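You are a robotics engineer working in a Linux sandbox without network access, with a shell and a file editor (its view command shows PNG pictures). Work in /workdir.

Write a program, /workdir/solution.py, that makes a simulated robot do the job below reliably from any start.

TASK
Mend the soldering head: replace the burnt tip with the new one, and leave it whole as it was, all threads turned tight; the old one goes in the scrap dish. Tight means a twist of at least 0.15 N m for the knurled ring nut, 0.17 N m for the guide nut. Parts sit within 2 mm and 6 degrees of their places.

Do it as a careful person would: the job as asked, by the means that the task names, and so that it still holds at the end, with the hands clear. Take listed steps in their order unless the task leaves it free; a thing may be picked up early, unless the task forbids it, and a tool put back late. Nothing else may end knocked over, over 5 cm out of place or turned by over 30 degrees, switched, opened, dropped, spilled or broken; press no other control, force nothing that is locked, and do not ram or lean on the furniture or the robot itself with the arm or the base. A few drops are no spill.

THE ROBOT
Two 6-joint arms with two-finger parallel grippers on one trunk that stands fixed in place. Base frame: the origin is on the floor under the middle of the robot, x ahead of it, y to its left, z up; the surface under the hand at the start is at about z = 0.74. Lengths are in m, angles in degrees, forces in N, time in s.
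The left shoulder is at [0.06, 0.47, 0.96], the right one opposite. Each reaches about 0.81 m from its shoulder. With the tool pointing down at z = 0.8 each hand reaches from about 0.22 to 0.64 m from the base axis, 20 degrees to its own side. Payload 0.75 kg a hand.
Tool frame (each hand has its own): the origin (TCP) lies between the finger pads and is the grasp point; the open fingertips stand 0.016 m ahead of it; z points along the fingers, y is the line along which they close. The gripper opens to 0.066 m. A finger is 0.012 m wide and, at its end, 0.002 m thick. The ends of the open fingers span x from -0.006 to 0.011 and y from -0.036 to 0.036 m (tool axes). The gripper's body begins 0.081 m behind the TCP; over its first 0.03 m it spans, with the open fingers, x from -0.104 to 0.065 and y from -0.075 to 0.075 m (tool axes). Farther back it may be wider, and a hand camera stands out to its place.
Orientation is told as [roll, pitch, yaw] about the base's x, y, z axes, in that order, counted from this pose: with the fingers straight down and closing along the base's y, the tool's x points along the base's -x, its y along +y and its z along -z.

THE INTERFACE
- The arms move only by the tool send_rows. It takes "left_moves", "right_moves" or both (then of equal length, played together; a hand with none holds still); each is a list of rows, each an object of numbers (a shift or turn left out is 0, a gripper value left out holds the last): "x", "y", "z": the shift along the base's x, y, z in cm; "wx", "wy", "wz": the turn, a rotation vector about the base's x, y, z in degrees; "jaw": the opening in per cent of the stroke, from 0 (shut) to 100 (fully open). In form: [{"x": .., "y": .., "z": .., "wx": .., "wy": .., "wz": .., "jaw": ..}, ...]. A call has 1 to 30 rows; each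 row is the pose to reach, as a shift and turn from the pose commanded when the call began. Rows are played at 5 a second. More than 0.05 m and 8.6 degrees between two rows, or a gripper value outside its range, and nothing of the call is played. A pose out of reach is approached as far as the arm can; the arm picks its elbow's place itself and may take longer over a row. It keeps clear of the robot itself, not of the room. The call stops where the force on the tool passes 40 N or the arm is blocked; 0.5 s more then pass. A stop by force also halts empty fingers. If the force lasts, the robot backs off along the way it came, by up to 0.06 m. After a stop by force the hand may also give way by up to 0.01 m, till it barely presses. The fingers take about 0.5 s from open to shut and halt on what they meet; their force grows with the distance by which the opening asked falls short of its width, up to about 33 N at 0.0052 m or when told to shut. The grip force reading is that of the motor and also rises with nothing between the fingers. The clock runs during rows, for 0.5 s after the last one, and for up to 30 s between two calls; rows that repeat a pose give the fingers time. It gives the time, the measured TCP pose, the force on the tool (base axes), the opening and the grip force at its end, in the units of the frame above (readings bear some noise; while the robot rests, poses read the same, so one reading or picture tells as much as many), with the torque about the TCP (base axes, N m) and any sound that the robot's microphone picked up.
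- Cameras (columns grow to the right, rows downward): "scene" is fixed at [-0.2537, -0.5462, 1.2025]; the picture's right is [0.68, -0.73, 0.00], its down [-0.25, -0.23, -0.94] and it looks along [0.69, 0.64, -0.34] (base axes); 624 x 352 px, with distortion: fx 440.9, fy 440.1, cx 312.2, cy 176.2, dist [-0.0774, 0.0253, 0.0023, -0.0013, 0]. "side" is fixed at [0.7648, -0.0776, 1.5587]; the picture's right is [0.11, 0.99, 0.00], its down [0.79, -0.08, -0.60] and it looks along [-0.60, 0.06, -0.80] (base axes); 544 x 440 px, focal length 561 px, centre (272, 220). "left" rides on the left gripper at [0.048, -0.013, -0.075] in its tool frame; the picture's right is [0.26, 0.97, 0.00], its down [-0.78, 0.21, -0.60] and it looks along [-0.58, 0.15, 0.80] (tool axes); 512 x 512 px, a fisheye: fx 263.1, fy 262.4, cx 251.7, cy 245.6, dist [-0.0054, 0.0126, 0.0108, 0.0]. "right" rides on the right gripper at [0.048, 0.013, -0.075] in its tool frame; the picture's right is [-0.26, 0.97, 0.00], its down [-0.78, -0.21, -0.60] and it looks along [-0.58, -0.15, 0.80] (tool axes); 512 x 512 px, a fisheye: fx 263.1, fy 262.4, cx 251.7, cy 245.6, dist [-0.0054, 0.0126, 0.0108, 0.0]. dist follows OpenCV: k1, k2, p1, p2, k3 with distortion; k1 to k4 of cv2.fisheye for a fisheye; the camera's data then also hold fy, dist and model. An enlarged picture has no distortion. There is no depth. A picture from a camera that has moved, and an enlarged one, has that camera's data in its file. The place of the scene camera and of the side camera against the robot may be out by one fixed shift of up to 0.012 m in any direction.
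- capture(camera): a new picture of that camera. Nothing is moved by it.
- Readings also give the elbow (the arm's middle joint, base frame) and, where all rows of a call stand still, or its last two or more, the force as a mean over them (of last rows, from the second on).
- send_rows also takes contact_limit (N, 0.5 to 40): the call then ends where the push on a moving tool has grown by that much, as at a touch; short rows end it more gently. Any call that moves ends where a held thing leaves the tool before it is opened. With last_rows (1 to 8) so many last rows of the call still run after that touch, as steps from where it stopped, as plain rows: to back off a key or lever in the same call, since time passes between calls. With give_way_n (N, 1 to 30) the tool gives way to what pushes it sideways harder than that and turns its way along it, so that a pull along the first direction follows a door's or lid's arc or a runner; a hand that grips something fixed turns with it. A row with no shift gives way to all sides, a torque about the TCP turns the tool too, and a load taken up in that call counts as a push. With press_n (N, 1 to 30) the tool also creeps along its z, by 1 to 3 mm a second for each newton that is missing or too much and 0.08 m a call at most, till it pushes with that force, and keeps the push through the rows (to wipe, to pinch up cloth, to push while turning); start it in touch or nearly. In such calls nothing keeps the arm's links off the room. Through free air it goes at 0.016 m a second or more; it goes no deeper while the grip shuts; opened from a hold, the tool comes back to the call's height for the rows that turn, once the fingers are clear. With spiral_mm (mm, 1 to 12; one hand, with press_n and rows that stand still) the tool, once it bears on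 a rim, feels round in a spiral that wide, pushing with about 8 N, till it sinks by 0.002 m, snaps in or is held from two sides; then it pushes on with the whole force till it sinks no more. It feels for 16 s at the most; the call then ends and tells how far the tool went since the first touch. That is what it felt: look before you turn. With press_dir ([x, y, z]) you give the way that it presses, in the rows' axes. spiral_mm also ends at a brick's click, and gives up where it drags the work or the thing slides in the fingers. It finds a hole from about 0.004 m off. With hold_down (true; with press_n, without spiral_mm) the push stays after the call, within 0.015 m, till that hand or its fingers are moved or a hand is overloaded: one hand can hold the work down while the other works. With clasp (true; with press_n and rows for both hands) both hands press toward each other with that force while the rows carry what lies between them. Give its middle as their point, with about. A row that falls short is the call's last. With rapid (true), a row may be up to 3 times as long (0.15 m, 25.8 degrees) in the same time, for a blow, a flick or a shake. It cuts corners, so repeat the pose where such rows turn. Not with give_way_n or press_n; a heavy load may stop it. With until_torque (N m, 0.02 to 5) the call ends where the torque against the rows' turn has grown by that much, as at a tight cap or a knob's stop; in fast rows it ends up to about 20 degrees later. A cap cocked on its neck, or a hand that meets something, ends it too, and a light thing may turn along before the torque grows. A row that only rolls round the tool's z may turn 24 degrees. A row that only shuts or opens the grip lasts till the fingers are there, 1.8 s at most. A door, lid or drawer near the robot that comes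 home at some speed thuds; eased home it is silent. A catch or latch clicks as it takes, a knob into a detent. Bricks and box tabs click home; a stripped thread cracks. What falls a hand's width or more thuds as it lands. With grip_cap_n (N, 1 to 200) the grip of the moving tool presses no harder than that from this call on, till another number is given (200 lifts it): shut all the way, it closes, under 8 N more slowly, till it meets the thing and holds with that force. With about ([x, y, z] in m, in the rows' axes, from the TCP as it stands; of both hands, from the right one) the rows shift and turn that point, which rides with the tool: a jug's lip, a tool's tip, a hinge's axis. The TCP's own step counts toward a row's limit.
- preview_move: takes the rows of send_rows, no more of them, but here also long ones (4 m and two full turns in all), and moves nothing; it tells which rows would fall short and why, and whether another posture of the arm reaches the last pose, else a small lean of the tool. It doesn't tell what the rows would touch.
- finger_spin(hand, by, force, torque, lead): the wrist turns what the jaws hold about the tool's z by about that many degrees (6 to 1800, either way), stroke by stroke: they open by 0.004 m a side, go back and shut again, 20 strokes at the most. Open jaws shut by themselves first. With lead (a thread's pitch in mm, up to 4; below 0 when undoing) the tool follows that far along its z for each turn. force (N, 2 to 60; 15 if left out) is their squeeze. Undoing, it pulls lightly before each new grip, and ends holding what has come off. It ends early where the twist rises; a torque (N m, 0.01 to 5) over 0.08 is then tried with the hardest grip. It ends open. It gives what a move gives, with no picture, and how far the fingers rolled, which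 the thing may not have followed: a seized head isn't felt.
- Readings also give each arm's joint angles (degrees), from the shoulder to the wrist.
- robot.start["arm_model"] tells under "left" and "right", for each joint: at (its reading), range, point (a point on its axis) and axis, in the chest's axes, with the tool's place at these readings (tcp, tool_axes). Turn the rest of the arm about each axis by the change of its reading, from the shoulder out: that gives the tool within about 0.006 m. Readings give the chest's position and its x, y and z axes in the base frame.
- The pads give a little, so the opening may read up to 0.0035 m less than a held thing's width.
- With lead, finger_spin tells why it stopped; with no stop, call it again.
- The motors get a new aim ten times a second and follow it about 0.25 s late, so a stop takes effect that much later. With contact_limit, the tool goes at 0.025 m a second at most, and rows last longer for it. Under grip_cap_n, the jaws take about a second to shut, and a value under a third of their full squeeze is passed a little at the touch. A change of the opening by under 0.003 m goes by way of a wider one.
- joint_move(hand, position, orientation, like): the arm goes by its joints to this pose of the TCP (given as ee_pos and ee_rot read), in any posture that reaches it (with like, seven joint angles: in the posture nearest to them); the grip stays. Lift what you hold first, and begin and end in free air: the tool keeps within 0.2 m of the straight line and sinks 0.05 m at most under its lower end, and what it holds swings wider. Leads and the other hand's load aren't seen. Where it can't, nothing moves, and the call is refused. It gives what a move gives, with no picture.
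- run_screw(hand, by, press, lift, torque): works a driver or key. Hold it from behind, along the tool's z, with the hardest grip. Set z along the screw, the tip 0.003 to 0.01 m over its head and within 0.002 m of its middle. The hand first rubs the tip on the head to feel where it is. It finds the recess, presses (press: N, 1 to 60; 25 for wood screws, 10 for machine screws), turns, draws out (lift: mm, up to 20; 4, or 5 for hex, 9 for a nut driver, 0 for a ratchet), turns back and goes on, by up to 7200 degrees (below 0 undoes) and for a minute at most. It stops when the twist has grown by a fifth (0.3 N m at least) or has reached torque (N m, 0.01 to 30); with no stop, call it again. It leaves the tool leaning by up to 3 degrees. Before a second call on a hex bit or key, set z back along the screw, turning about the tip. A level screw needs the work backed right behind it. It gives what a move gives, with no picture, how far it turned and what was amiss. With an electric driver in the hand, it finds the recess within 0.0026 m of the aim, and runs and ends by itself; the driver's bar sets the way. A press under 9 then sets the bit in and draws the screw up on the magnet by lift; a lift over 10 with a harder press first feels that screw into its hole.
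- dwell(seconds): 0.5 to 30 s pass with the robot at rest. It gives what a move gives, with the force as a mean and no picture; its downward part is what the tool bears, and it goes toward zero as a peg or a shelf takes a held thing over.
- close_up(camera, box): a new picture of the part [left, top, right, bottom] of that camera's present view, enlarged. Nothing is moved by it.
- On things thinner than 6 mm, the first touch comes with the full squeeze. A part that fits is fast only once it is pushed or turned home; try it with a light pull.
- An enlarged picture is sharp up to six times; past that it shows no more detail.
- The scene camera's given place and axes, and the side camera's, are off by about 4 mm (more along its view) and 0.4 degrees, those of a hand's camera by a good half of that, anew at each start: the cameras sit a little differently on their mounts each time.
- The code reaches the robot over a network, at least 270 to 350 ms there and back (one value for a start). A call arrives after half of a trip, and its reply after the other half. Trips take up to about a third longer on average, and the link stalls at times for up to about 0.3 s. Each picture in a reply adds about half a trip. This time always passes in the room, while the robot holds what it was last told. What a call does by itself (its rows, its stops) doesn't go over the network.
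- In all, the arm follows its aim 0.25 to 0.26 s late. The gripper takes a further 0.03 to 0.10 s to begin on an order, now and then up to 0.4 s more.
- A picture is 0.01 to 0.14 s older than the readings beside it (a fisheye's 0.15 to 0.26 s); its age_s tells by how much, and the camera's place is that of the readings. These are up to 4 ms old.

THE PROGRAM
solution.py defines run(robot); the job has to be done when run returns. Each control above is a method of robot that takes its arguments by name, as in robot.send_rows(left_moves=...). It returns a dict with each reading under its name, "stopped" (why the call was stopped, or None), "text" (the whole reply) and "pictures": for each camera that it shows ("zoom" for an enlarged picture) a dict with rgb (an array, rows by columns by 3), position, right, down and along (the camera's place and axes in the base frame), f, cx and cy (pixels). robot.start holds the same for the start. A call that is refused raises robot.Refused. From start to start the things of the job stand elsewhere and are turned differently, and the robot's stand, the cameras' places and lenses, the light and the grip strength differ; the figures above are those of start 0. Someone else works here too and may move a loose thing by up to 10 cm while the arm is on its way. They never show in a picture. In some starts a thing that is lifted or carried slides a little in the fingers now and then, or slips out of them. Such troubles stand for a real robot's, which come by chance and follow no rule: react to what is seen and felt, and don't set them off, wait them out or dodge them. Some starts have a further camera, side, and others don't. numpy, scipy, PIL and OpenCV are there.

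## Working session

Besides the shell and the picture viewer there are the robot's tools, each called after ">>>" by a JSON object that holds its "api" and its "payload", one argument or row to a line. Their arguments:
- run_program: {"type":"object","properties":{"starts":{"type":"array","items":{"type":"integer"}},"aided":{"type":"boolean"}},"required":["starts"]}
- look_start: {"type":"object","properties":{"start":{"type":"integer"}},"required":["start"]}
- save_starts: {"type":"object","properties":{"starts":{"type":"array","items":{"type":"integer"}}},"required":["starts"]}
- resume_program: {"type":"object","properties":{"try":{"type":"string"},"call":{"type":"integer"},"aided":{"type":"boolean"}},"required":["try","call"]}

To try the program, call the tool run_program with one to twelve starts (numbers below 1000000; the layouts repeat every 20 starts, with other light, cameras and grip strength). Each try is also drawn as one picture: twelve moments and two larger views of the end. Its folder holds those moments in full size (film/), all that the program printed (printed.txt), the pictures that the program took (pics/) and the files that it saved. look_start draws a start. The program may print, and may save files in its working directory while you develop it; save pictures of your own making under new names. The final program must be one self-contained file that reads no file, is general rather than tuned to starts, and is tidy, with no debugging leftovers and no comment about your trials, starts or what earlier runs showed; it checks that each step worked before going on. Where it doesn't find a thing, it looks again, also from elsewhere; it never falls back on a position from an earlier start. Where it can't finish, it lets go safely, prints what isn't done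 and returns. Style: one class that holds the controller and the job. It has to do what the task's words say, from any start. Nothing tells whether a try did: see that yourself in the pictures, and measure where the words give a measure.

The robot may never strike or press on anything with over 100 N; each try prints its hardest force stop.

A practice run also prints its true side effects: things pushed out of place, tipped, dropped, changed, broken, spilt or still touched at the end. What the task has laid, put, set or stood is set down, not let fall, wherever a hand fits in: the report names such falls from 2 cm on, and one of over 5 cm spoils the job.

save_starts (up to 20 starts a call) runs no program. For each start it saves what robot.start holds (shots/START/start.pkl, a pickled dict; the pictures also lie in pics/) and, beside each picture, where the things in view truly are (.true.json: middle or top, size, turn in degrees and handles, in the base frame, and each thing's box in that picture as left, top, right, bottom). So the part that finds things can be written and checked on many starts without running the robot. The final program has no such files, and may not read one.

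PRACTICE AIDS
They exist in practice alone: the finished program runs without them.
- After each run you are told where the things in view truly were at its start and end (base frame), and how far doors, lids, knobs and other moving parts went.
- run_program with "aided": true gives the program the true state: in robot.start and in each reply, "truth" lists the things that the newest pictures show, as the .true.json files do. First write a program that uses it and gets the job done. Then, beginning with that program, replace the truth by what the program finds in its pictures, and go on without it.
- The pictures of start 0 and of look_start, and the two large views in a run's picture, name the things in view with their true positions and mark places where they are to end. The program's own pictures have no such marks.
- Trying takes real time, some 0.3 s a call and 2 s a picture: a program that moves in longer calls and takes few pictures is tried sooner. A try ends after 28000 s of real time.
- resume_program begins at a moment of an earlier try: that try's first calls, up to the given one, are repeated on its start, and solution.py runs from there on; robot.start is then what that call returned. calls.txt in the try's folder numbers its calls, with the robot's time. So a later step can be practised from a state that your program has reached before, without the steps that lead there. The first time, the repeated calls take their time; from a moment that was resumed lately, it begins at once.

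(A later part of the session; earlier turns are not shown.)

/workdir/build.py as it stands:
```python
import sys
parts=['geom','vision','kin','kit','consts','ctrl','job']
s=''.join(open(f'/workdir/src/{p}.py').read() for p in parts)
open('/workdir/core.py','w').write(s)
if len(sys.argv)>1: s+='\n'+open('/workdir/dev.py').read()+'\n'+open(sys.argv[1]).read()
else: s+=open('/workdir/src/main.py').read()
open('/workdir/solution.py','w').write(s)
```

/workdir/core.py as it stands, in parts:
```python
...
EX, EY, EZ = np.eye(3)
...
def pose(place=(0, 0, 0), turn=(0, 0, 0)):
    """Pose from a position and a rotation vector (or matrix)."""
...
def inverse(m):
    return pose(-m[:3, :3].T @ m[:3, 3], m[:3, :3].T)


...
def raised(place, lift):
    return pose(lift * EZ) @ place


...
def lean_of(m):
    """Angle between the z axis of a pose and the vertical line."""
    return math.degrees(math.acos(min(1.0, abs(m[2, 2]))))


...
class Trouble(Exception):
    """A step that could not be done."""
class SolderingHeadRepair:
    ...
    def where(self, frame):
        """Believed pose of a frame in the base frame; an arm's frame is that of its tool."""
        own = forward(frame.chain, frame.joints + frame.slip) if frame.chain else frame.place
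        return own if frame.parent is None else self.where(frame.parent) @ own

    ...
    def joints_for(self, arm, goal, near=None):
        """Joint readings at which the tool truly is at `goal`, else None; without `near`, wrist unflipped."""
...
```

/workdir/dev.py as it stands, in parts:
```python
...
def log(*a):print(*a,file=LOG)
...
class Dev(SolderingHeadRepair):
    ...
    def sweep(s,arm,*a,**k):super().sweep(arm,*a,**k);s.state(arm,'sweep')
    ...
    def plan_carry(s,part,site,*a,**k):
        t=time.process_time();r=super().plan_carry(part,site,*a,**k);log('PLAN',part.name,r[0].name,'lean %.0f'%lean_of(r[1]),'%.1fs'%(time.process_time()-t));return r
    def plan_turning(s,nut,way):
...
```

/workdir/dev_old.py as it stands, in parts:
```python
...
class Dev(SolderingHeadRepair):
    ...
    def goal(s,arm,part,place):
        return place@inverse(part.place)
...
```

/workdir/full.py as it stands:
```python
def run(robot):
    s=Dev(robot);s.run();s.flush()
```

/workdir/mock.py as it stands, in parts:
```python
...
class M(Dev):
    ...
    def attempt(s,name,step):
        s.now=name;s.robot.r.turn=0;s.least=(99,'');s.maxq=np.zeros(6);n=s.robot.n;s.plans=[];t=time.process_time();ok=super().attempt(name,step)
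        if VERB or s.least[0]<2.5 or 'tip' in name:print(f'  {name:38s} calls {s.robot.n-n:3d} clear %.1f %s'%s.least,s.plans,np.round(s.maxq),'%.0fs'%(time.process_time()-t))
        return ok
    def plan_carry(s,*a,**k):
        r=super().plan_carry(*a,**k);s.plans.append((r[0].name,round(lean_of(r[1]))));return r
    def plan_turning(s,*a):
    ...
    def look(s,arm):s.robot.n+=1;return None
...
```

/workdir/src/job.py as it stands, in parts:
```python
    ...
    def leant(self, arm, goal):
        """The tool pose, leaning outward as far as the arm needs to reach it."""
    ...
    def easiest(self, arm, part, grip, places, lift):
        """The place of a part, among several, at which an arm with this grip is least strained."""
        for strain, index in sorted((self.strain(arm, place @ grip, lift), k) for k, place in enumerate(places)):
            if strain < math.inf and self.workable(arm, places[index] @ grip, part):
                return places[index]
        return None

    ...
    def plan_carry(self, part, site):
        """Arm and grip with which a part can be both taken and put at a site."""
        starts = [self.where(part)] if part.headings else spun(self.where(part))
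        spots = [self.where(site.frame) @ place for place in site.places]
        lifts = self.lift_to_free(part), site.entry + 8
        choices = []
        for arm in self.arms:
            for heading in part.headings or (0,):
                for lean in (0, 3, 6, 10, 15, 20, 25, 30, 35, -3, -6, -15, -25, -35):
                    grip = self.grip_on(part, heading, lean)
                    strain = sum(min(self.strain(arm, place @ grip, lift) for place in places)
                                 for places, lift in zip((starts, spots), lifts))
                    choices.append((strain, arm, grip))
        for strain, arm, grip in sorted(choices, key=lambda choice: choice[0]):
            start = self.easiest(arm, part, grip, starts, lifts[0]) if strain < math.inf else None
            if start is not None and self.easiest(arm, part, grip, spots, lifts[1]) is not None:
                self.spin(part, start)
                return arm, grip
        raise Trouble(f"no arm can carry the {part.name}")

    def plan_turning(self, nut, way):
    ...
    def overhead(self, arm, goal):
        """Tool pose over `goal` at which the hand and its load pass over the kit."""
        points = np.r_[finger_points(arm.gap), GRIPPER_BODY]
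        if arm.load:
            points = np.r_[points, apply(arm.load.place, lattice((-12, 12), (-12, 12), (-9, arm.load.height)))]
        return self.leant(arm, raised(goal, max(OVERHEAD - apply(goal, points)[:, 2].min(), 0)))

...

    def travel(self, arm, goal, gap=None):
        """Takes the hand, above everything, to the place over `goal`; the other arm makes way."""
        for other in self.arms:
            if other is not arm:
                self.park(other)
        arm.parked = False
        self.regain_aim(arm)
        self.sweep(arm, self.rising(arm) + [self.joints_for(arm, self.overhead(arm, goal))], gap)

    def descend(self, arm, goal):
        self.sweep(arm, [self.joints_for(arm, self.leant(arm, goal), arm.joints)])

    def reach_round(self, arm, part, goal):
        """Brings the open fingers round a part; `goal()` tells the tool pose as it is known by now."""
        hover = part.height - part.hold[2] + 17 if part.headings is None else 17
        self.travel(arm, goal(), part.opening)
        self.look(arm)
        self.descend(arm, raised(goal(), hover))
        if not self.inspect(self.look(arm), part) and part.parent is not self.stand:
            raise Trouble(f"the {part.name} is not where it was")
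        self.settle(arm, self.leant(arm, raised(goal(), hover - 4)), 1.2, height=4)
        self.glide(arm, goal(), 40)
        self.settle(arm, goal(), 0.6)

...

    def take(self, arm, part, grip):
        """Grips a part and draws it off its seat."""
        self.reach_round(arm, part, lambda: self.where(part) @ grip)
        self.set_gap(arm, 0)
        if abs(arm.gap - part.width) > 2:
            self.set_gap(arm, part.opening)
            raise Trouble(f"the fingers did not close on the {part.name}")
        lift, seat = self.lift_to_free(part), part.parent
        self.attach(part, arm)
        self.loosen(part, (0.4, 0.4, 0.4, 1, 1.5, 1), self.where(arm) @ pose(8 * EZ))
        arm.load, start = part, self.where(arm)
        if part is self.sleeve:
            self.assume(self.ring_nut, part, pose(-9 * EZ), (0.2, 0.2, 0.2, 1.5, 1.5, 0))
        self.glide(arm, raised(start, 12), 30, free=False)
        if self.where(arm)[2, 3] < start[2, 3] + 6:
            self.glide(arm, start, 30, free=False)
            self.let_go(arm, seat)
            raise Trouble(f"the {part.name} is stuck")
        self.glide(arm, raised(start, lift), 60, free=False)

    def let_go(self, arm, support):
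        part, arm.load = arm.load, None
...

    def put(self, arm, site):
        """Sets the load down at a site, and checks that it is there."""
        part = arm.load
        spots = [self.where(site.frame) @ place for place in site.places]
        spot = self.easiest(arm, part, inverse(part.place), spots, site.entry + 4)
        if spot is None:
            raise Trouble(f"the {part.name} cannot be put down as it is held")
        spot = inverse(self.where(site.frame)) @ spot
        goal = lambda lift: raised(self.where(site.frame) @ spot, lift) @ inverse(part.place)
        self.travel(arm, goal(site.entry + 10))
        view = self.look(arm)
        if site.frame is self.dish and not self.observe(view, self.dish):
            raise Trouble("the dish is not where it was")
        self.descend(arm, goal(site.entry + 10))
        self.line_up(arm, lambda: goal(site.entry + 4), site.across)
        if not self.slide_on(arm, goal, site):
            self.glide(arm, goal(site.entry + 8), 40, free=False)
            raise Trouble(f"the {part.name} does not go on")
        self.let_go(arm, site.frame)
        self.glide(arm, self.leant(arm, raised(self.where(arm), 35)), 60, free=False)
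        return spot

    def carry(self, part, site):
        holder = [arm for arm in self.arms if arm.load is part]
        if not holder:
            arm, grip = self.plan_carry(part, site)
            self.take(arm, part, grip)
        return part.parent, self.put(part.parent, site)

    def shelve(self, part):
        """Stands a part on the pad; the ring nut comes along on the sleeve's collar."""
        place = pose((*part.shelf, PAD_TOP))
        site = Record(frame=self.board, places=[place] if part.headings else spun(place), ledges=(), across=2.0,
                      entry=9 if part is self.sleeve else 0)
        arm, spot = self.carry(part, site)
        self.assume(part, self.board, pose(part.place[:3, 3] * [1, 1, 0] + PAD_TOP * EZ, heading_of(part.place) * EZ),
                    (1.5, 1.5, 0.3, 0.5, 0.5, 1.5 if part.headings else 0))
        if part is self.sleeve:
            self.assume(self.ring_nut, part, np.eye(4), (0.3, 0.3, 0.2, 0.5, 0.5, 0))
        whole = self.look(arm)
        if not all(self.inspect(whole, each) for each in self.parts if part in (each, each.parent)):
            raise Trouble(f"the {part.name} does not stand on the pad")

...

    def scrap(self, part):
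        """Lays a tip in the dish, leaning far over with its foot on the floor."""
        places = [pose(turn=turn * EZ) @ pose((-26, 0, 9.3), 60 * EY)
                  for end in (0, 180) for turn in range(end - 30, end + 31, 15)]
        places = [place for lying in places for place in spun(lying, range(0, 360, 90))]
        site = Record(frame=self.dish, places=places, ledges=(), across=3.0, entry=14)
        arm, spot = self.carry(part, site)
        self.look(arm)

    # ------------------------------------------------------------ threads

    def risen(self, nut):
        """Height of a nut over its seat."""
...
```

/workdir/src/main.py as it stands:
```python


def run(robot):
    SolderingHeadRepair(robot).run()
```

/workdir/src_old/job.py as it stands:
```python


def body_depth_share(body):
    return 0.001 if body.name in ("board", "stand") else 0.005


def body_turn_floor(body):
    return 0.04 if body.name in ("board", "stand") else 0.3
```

```bash
cd /workdir && python - <<'E'
s=open('src/job.py').read()
a=s.index("    def scrap(self, part):")
b=s.index("    # ------------------------------------------------------------ threads")
s=s[:a]+'''    def scrap(self, part):
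        """Lays a tip in the dish, leaning far over with its foot on the floor."""
        sites = []
        for tilt, askew in ((60, 45), (45, 60), (45, 90), (30, 90)):
            lying = pose((-22, 0, 4 + 6.1 * math.sin(math.radians(tilt))), tilt * EY)
            places = [pose(turn=turn * EZ) @ lying @ pose(turn=side * EZ) for side in (0, 180) for end in (0, 180)
                      for turn in range(end - askew, end + askew + 1, 15)]
            sites.append(Record(frame=self.dish, places=places, ledges=(), across=3.0, entry=14))
        arm, spot = self.carry(part, sites)
        self.look(arm)

'''+s[b:]
s=s.replace('''    def carry(self, part, site):
        holder = [arm for arm in self.arms if arm.load is part]
        if not holder:
            arm, grip = self.plan_carry(part, site)
            self.take(arm, part, grip)
        return part.parent, self.put(part.parent, site)
''','''    def carry(self, part, sites):
        """Brings a part to the first of the sites that can be reached; tells the arm and the spot."""
        if part.parent not in self.arms:
            plan = next(filter(None, (self.plan_carry(part, site) for site in sites)), None)
            if plan is None:
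                raise Trouble(f"no arm can carry the {part.name}")
            self.take(part, *plan)
        arm = part.parent
        for site in sites:
            spots = [self.where(site.frame) @ place for place in site.places]
            spot = self.easiest(arm, part, inverse(part.place), spots, site.entry + 4)
            if spot is not None:
                spot = inverse(self.where(site.frame)) @ spot
                self.put(arm, site, spot)
                return arm, spot
        raise Trouble(f"the {part.name} cannot be put down as it is held")
''')
s=s.replace('''    def put(self, arm, site):
        """Sets the load down at a site, and checks that it is there."""
        part = arm.load
        spots = [self.where(site.frame) @ place for place in site.places]
        spot = self.easiest(arm, part, inverse(part.place), spots, site.entry + 4)
        if spot is None:
            raise Trouble(f"the {part.name} cannot be put down as it is held")
        spot = inverse(self.where(site.frame)) @ spot
''','''    def put(self, arm, site, spot):
        """Sets the load down at a spot of a site."""
        part = arm.load
''')
s=s.replace('''60, free=False)
        return spot
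''','''60, free=False)
''')
s=s.replace("def take(self, arm, part, grip):","def take(self, part, arm, grip):")
s=s.replace('''                return arm, grip
        raise Trouble(f"no arm can carry the {part.name}")
''','''                return arm, grip
        return None
''')
s=s.replace("self.carry(part, site)","self.carry(part, [site])")
s=s.replace("def travel(self, arm, goal, gap=None):","def travel(self, arm, goal):").replace("self.overhead(arm, goal))], gap)","self.overhead(arm, goal))])")
s=s.replace('''    def descend(self, arm, goal):
        self.sweep(arm, [self.joints_for(arm, self.leant(arm, goal), arm.joints)])''','''    def descend(self, arm, goal, gap=None):
        self.sweep(arm, [self.joints_for(arm, self.leant(arm, goal), arm.joints)], gap)''')
s=s.replace("self.travel(arm, goal(), part.opening)","self.travel(arm, goal())").replace("self.descend(arm, raised(goal(), hover))","self.descend(arm, raised(goal(), hover), part.opening)")
open('src/job.py','w').write(s)
s=open('dev.py').read()
s=s.replace("log('PLAN',part.name,r[0].name,'lean %.0f'%lean_of(r[1]),","log('PLAN',part.name,r and (r[0].name,'lean %.0f'%lean_of(r[1])),")
open('dev.py','w').write(s)
s=open('mock.py').read()
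s=s.replace("r=super().plan_carry(*a,**k);s.plans.append((r[0].name,round(lean_of(r[1]))))","r=super().plan_carry(*a,**k);s.plans.append(r and (r[0].name,round(lean_of(r[1]))))")
s=s.replace("VERB or s.least[0]<2.5 or","VERB or s.least[0]<0.3 or")
open('mock.py','w').write(s)
E
grep -n "in self.arms" src/job.py | head -20; OMP_NUM_THREADS=1 timeout 550 python mock.py "[6,7,15,11]"
```

```text
45:        for arm in self.arms:
105:        for arm in self.arms:
122:        for arm in self.arms:
158:        for other in self.arms:
261:        if part.parent not in self.arms:
443:        for arm in self.arms:
L 6 [0.4, 0.19] [0.355, 0.005, 0.758] -90.0
  scrap the burnt tip                    calls  19 clear 1.6 stand@131 [('left', 25)] [ 61.  40. 131.  47. 111.  59.] 0s
  fit the new tip                        calls  21 clear 1.6 stand@159 [('left', 6)] [ 61.  61. 101.  35.  85.  47.] 0s
The head is whole again with its new tip.
  calls 330 t 609
L 7 [0.4, 0.19] [0.434, -0.064, 0.758] 10.0
  scrap the burnt tip                    calls  19 clear 1.9 stand@130 [('left', 15)] [ 61.  51. 131.  59. 101.  76.] 0s
  fit the new tip                        calls  21 clear 1.6 stand@159 [('left', 6)] [61. 61. 99. 52. 85. 68.] 0s
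The head is whole again with its new tip.
  calls 330 t 609
L 15 [0.4, 0.19] [0.367, 0.006, 0.758] 28.0
  scrap the burnt tip                    calls  19 clear 1.9 stand@130 [('left', 15)] [ 69.  42. 131.  74. 101. 113.] 0s
  fit the new tip                        calls  21 clear 1.6 stand@159 [('left', 6)] [ 69.  61.  99.  68.  85. 106.] 0s
The head is whole again with its new tip.
  calls 330 t 610
L 11 [0.45, 0.09] [0.405, -0.095, 0.758] -90.0
  scrap the burnt tip                    calls  20 clear 1.7 stand@131 [('left', 25)] [ 62.  54. 111.  26.  86.  95.] 1s
  fit the new tip                        calls  24 clear 1.7 stand@163 [('right', 35)] [62. 52. 91. 18. 90. 29.] 0s
The head is whole again with its new tip.
  calls 336 t 624
```

```bash
cd /workdir && python build.py full.py
```

```text
(no output)
```

>>> {"api": "run_program", "payload": {
  "starts": [0,1,2,3,4,6,8,11],
  "aided": true
}}

```text
start 0: the program ran to its end; ended at 425 s after 199 calls; force stops 0; side effects: none; picture: runs/030_start0/film.png
truly, at the start (base frame, m): new tip middle [0.4, -0.14, 0.778], turned -90.0 degrees; tip sleeve middle [0.35, 0.04, 0.852], turned -90.0 degrees; wire guide middle [0.35, -0.002, 0.878], turned -90.0 degrees; knurled ring nut middle [0.35, 0.04, 0.833], turned -90.0 degrees; guide nut middle [0.35, -0.03, 0.865], turned -90.0 degrees; burnt tip middle [0.35, 0.04, 0.862], turned -90.0 degrees; scrap dish top [0.375, -0.234, 0.752], turned 52.0 degrees; scrap dish middle [0.375, -0.234, 0.758], turned 52.0 degrees; service stand middle [0.35, 0.04, 0.809], turned -90.0 degrees; brown kit board middle [0.35, 0.02, 0.751], turned -90.0 degrees; soldering head leaflet middle [0.589, 0.003, 0.873], turned -92.0 degrees
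truly, at the end (base frame, m): new tip middle [0.4, -0.14, 0.778], turned -90.0 degrees; tip sleeve middle [0.294, 0.232, 0.771], turned -77.0 degrees; wire guide middle [0.351, 0.217, 0.781], turned -90.0 degrees; knurled ring nut middle [0.293, 0.233, 0.759], turned 116.0 degrees; guide nut middle [0.291, 0.183, 0.758], turned 65.0 degrees; burnt tip middle [0.294, 0.232, 0.781], turned -77.0 degrees; scrap dish top [0.375, -0.234, 0.752], turned 52.0 degrees; service stand middle [0.349, 0.04, 0.809], turned -90.0 degrees; brown kit board middle [0.35, 0.02, 0.751], turned -90.0 degrees; soldering head leaflet middle [0.589, 0.003, 0.873], turned -92.0 degrees; scrap dish middle [0.375, -0.234, 0.758], turned 52.0 degrees
scrap the burnt tip: the fingers did not close on the burnt tip
scrap the burnt tip: the fingers did not close on the burnt tip
scrap the burnt tip: the fingers did not close on the burnt tip
Not done: scrap the burnt tip; fit the new tip; fit the sleeve and the ring nut; tighten the ring nut; fit the wire guide; fit the guide nut; tighten the guide nut

start 1: the program ran to its end; ended at 209 s after 90 calls; force stops 0; side effects: head guide is still touched; picture: runs/030_start1/film.png
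truly, at the start (base frame, m): new tip middle [0.45, -0.14, 0.778], turned -90.0 degrees; tip sleeve middle [0.4, 0.04, 0.852], turned -90.0 degrees; wire guide middle [0.4, -0.002, 0.878], turned -90.0 degrees; knurled ring nut middle [0.4, 0.04, 0.833], turned -90.0 degrees; guide nut middle [0.4, -0.03, 0.865], turned -90.0 degrees; burnt tip middle [0.4, 0.04, 0.862], turned -90.0 degrees; scrap dish top [0.435, -0.218, 0.752], turned 25.0 degrees; service stand middle [0.4, 0.04, 0.809], turned -90.0 degrees; brown kit board middle [0.4, 0.02, 0.751], turned -90.0 degrees; scrap dish middle [0.435, -0.218, 0.758], turned 25.0 degrees; soldering head leaflet middle [0.687, -0.016, 0.873], turned -81.0 degrees
truly, at the end (base frame, m): new tip middle [0.45, -0.14, 0.778], turned -90.0 degrees; tip sleeve middle [0.4, 0.04, 0.852], turned -90.0 degrees; wire guide middle [0.4, -0.003, 0.906], turned -90.0 degrees; knurled ring nut middle [0.399, 0.039, 0.833], turned -90.0 degrees; guide nut middle [0.341, 0.184, 0.758], turned 66.0 degrees; burnt tip middle [0.4, 0.04, 0.862], turned -90.0 degrees; scrap dish top [0.435, -0.218, 0.752], turned 25.0 degrees; service stand middle [0.399, 0.039, 0.809], turned -90.0 degrees; brown kit board middle [0.4, 0.02, 0.751], turned -90.0 degrees; scrap dish middle [0.435, -0.218, 0.758], turned 25.0 degrees; soldering head leaflet middle [0.687, -0.016, 0.873], turned -81.0 degrees
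take off the wire guide: the wire guide cannot be put down as it is held
take off the wire guide: the wire guide cannot be put down as it is held
take off the wire guide: the wire guide cannot be put down as it is held
Not done: take off the wire guide; unscrew the ring nut; take off the sleeve and the ring nut; scrap the burnt tip; fit the new tip; fit the sleeve and the ring nut; tighten the ring nut; fit the wire guide; fit the guide nut; tighten the guide nut

start 2: the program ran to its end; ended at 257 s after 110 calls; force stops 0; side effects: none; picture: runs/030_start2/film.png
truly, at the start (base frame, m): new tip middle [0.4, -0.09, 0.778], turned -90.0 degrees; tip sleeve middle [0.35, 0.09, 0.852], turned -90.0 degrees; wire guide middle [0.35, 0.048, 0.878], turned -90.0 degrees; knurled ring nut middle [0.35, 0.09, 0.833], turned -90.0 degrees; guide nut middle [0.35, 0.02, 0.865], turned -90.0 degrees; burnt tip middle [0.35, 0.09, 0.862], turned -90.0 degrees; scrap dish top [0.33, -0.123, 0.752], turned 86.0 degrees; service stand middle [0.35, 0.09, 0.809], turned -90.0 degrees; brown kit board middle [0.35, 0.07, 0.751], turned -90.0 degrees; scrap dish middle [0.33, -0.123, 0.758], turned 86.0 degrees; soldering head leaflet middle [0.613, -0.011, 0.873], turned -93.0 degrees
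truly, at the end (base frame, m): new tip middle [0.4, -0.09, 0.778], turned -90.0 degrees; tip sleeve middle [0.343, 0.086, 0.852], turned -93.0 degrees; wire guide middle [0.342, 0.044, 0.878], turned -94.0 degrees; knurled ring nut middle [0.344, 0.086, 0.833], turned -93.0 degrees; guide nut middle [0.291, 0.235, 0.758], turned 95.0 degrees; burnt tip middle [0.343, 0.086, 0.862], turned -93.0 degrees; scrap dish top [0.33, -0.123, 0.752], turned 87.0 degrees; service stand middle [0.344, 0.086, 0.809], turned -93.0 degrees; brown kit board middle [0.35, 0.07, 0.751], turned -90.0 degrees; scrap dish middle [0.33, -0.123, 0.758], turned 87.0 degrees; soldering head leaflet middle [0.613, -0.011, 0.873], turned -93.0 degrees
take off the wire guide: the wire guide is stuck
take off the wire guide: the wire guide is stuck
take off the wire guide: the wire guide is stuck
Not done: take off the wire guide; unscrew the ring nut; take off the sleeve and the ring nut; scrap the burnt tip; fit the new tip; fit the sleeve and the ring nut; tighten the ring nut; fit the wire guide; fit the guide nut; tighten the guide nut

start 3: the program ran to its end; ended at 399 s after 184 calls; force stops 0; side effects: head burnt is still touched; picture: runs/030_start3/film.png
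truly, at the start (base frame, m): new tip middle [0.4, 0.06, 0.778], turned -90.0 degrees; tip sleeve middle [0.35, 0.24, 0.852], turned -90.0 degrees; wire guide middle [0.35, 0.198, 0.878], turned -90.0 degrees; knurled ring nut middle [0.35, 0.24, 0.833], turned -90.0 degrees; guide nut middle [0.35, 0.17, 0.865], turned -90.0 degrees; burnt tip middle [0.35, 0.24, 0.862], turned -90.0 degrees; scrap dish top [0.409, -0.041, 0.752], turned 127.0 degrees; scrap dish middle [0.409, -0.041, 0.758], turned 127.0 degrees; service stand middle [0.35, 0.24, 0.809], turned -90.0 degrees; brown kit board middle [0.35, 0.22, 0.751], turned -90.0 degrees; soldering head leaflet middle [0.636, 0.157, 0.873], turned -99.0 degrees
truly, at the end (base frame, m): new tip middle [0.4, 0.06, 0.778], turned -90.0 degrees; tip sleeve middle [0.293, 0.435, 0.769], turned -61.0 degrees; wire guide middle [0.351, 0.418, 0.781], turned -90.0 degrees; knurled ring nut middle [0.293, 0.435, 0.759], turned 155.0 degrees; guide nut middle [0.292, 0.384, 0.758], turned 88.0 degrees; burnt tip middle [0.401, -0.038, 0.955], turned -117.0 degrees; scrap dish top [0.409, -0.041, 0.752], turned 127.0 degrees; scrap dish middle [0.409, -0.042, 0.758], turned 127.0 degrees; service stand middle [0.346, 0.237, 0.809], turned -91.0 degrees; soldering head leaflet middle [0.636, 0.157, 0.873], turned -99.0 degrees; brown kit board middle [0.35, 0.22, 0.751], turned -90.0 degrees
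scrap the burnt tip: the left camera does not see the kit
scrap the burnt tip: the left camera does not see the kit
scrap the burnt tip: the left camera does not see the kit
Not done: scrap the burnt tip; fit the new tip; fit the sleeve and the ring nut; tighten the ring nut; fit the wire guide; fit the guide nut; tighten the guide nut

start 4: the program ran to its end; ended at 871 s after 432 calls; force stops 0; side effects: none; picture: runs/030_start4/film.png
truly, at the start (base frame, m): new tip middle [0.45, -0.09, 0.778], turned -90.0 degrees; tip sleeve middle [0.4, 0.09, 0.852], turned -90.0 degrees; wire guide middle [0.4, 0.048, 0.878], turned -90.0 degrees; knurled ring nut middle [0.4, 0.09, 0.833], turned -90.0 degrees; guide nut middle [0.4, 0.02, 0.865], turned -90.0 degrees; burnt tip middle [0.4, 0.09, 0.862], turned -90.0 degrees; scrap dish top [0.456, -0.182, 0.752], turned 94.0 degrees; scrap dish middle [0.456, -0.182, 0.758], turned 94.0 degrees; service stand middle [0.4, 0.09, 0.809], turned -90.0 degrees; brown kit board middle [0.4, 0.07, 0.751], turned -90.0 degrees; soldering head leaflet middle [0.679, 0.054, 0.873], turned -97.0 degrees
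truly, at the end (base frame, m): new tip middle [0.396, 0.084, 0.862], turned -71.0 degrees; tip sleeve middle [0.396, 0.084, 0.852], turned -99.0 degrees; wire guide middle [0.397, 0.042, 0.878], turned -88.0 degrees; knurled ring nut middle [0.396, 0.084, 0.833], turned 86.0 degrees; guide nut middle [0.399, 0.014, 0.865], turned 43.0 degrees; burnt tip middle [0.458, -0.176, 0.757], turned -3.0 degrees; scrap dish top [0.457, -0.183, 0.752], turned 94.0 degrees; scrap dish middle [0.457, -0.183, 0.758], turned 94.0 degrees; service stand middle [0.396, 0.084, 0.809], turned -88.0 degrees
take off the wire guide: the wire guide is stuck
The head is whole again with its new tip.

start 6: the program ran to its end; ended at 409 s after 179 calls; force stops 0; side effects: none; picture: runs/030_start6/film.png
truly, at the start (base frame, m): new tip middle [0.45, 0.01, 0.778], turned -90.0 degrees; tip sleeve middle [0.4, 0.19, 0.852], turned -90.0 degrees; wire guide middle [0.4, 0.148, 0.878], turned -90.0 degrees; knurled ring nut middle [0.4, 0.19, 0.833], turned -90.0 degrees; guide nut middle [0.4, 0.12, 0.865], turned -90.0 degrees; burnt tip middle [0.4, 0.19, 0.862], turned -90.0 degrees; scrap dish top [0.355, 0.005, 0.752], turned -90.0 degrees; service stand middle [0.4, 0.19, 0.809], turned -90.0 degrees; scrap dish middle [0.355, 0.005, 0.758], turned -90.0 degrees; brown kit board middle [0.4, 0.17, 0.751], turned -90.0 degrees; soldering head leaflet middle [0.667, 0.091, 0.873], turned -85.0 degrees
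truly, at the end (base frame, m): new tip middle [0.45, 0.01, 0.778], turned -90.0 degrees; tip sleeve middle [0.343, 0.383, 0.771], turned -60.0 degrees; wire guide middle [0.402, 0.367, 0.781], turned -90.0 degrees; knurled ring nut middle [0.343, 0.383, 0.759], turned 156.0 degrees; guide nut middle [0.342, 0.334, 0.758], turned 100.0 degrees; burnt tip middle [0.343, 0.383, 0.781], turned -60.0 degrees; scrap dish top [0.355, 0.005, 0.752], turned -90.0 degrees; service stand middle [0.396, 0.186, 0.809], turned -89.0 degrees; brown kit board middle [0.4, 0.17, 0.751], turned -90.0 degrees; scrap dish middle [0.355, 0.005, 0.758], turned -90.0 degrees; soldering head leaflet middle [0.667, 0.091, 0.873], turned -85.0 degrees
scrap the burnt tip: the fingers did not close on the burnt tip
scrap the burnt tip: the fingers did not close on the burnt tip
scrap the burnt tip: the fingers did not close on the burnt tip
Not done: scrap the burnt tip; fit the new tip; fit the sleeve and the ring nut; tighten the ring nut; fit the wire guide; fit the guide nut; tighten the guide nut

start 8: the program ran to its end; ended at 707 s after 344 calls; force stops 0; side effects: none; picture: runs/030_start8/film.png
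truly, at the start (base frame, m): new tip middle [0.4, -0.04, 0.778], turned -90.0 degrees; tip sleeve middle [0.35, 0.14, 0.852], turned -90.0 degrees; wire guide middle [0.35, 0.098, 0.878], turned -90.0 degrees; knurled ring nut middle [0.35, 0.14, 0.833], turned -90.0 degrees; guide nut middle [0.35, 0.07, 0.865], turned -90.0 degrees; burnt tip middle [0.35, 0.14, 0.862], turned -90.0 degrees; scrap dish top [0.4, -0.138, 0.752], turned 88.0 degrees; service stand middle [0.35, 0.14, 0.809], turned -90.0 degrees; brown kit board middle [0.35, 0.12, 0.751], turned -90.0 degrees; scrap dish middle [0.4, -0.138, 0.758], turned 88.0 degrees; soldering head leaflet middle [0.6, 0.072, 0.873], turned -86.0 degrees
truly, at the end (base frame, m): new tip middle [0.347, 0.139, 0.862], turned -78.0 degrees; tip sleeve middle [0.347, 0.139, 0.852], turned -89.0 degrees; wire guide middle [0.36, 0.315, 0.781], turned -102.0 degrees; knurled ring nut middle [0.347, 0.139, 0.833], turned 38.0 degrees; guide nut middle [0.29, 0.285, 0.758], turned 78.0 degrees; burnt tip middle [0.4, -0.142, 0.757], turned -163.0 degrees; scrap dish top [0.4, -0.138, 0.752], turned 88.0 degrees; service stand middle [0.347, 0.139, 0.809], turned -91.0 degrees; brown kit board middle [0.35, 0.12, 0.751], turned -90.0 degrees; soldering head leaflet middle [0.6, 0.072, 0.873], turned -86.0 degrees; scrap dish middle [0.4, -0.138, 0.758], turned 88.0 degrees
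fit the new tip: the new tip is stuck
fit the new tip: the new tip is stuck
fit the wire guide: the wire guide is not where it was
fit the wire guide: the wire guide is not where it was
fit the wire guide: the wire guide is not where it was
Not done: fit the wire guide; fit the guide nut; tighten the guide nut

start 11: the program ran to its end; ended at 446 s after 208 calls; force stops 0; side effects: head burnt is still touched; picture: runs/030_start11/film.png
truly, at the start (base frame, m): new tip middle [0.5, -0.09, 0.778], turned -90.0 degrees; tip sleeve middle [0.45, 0.09, 0.852], turned -90.0 degrees; wire guide middle [0.45, 0.048, 0.878], turned -90.0 degrees; knurled ring nut middle [0.45, 0.09, 0.833], turned -90.0 degrees; guide nut middle [0.45, 0.02, 0.865], turned -90.0 degrees; burnt tip middle [0.45, 0.09, 0.862], turned -90.0 degrees; scrap dish top [0.405, -0.095, 0.752], turned -90.0 degrees; scrap dish middle [0.405, -0.095, 0.758], turned -90.0 degrees; service stand middle [0.45, 0.09, 0.809], turned -90.0 degrees; brown kit board middle [0.45, 0.07, 0.751], turned -90.0 degrees; soldering head leaflet middle [0.704, 0.074, 0.873], turned -83.0 degrees
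truly, at the end (base frame, m): new tip middle [0.5, -0.09, 0.778], turned -90.0 degrees; tip sleeve middle [0.392, 0.283, 0.769], turned -73.0 degrees; wire guide middle [0.449, 0.267, 0.781], turned -90.0 degrees; knurled ring nut middle [0.392, 0.283, 0.759], turned 143.0 degrees; guide nut middle [0.392, 0.233, 0.758], turned -166.0 degrees; burnt tip middle [0.403, -0.1, 0.787], turned -162.0 degrees; scrap dish top [0.405, -0.095, 0.752], turned -90.0 degrees; scrap dish middle [0.405, -0.095, 0.758], turned -90.0 degrees; service stand middle [0.445, 0.087, 0.809], turned -93.0 degrees; brown kit board middle [0.45, 0.07, 0.751], turned -90.0 degrees; soldering head leaflet middle [0.704, 0.074, 0.873], turned -83.0 degrees
scrap the burnt tip: the burnt tip is stuck
scrap the burnt tip: the burnt tip does not go on
scrap the burnt tip: the burnt tip does not go on
Not done: scrap the burnt tip; fit the new tip; fit the sleeve and the ring nut; tighten the ring nut; fit the wire guide; fit the guide nut; tighten the guide nut
```

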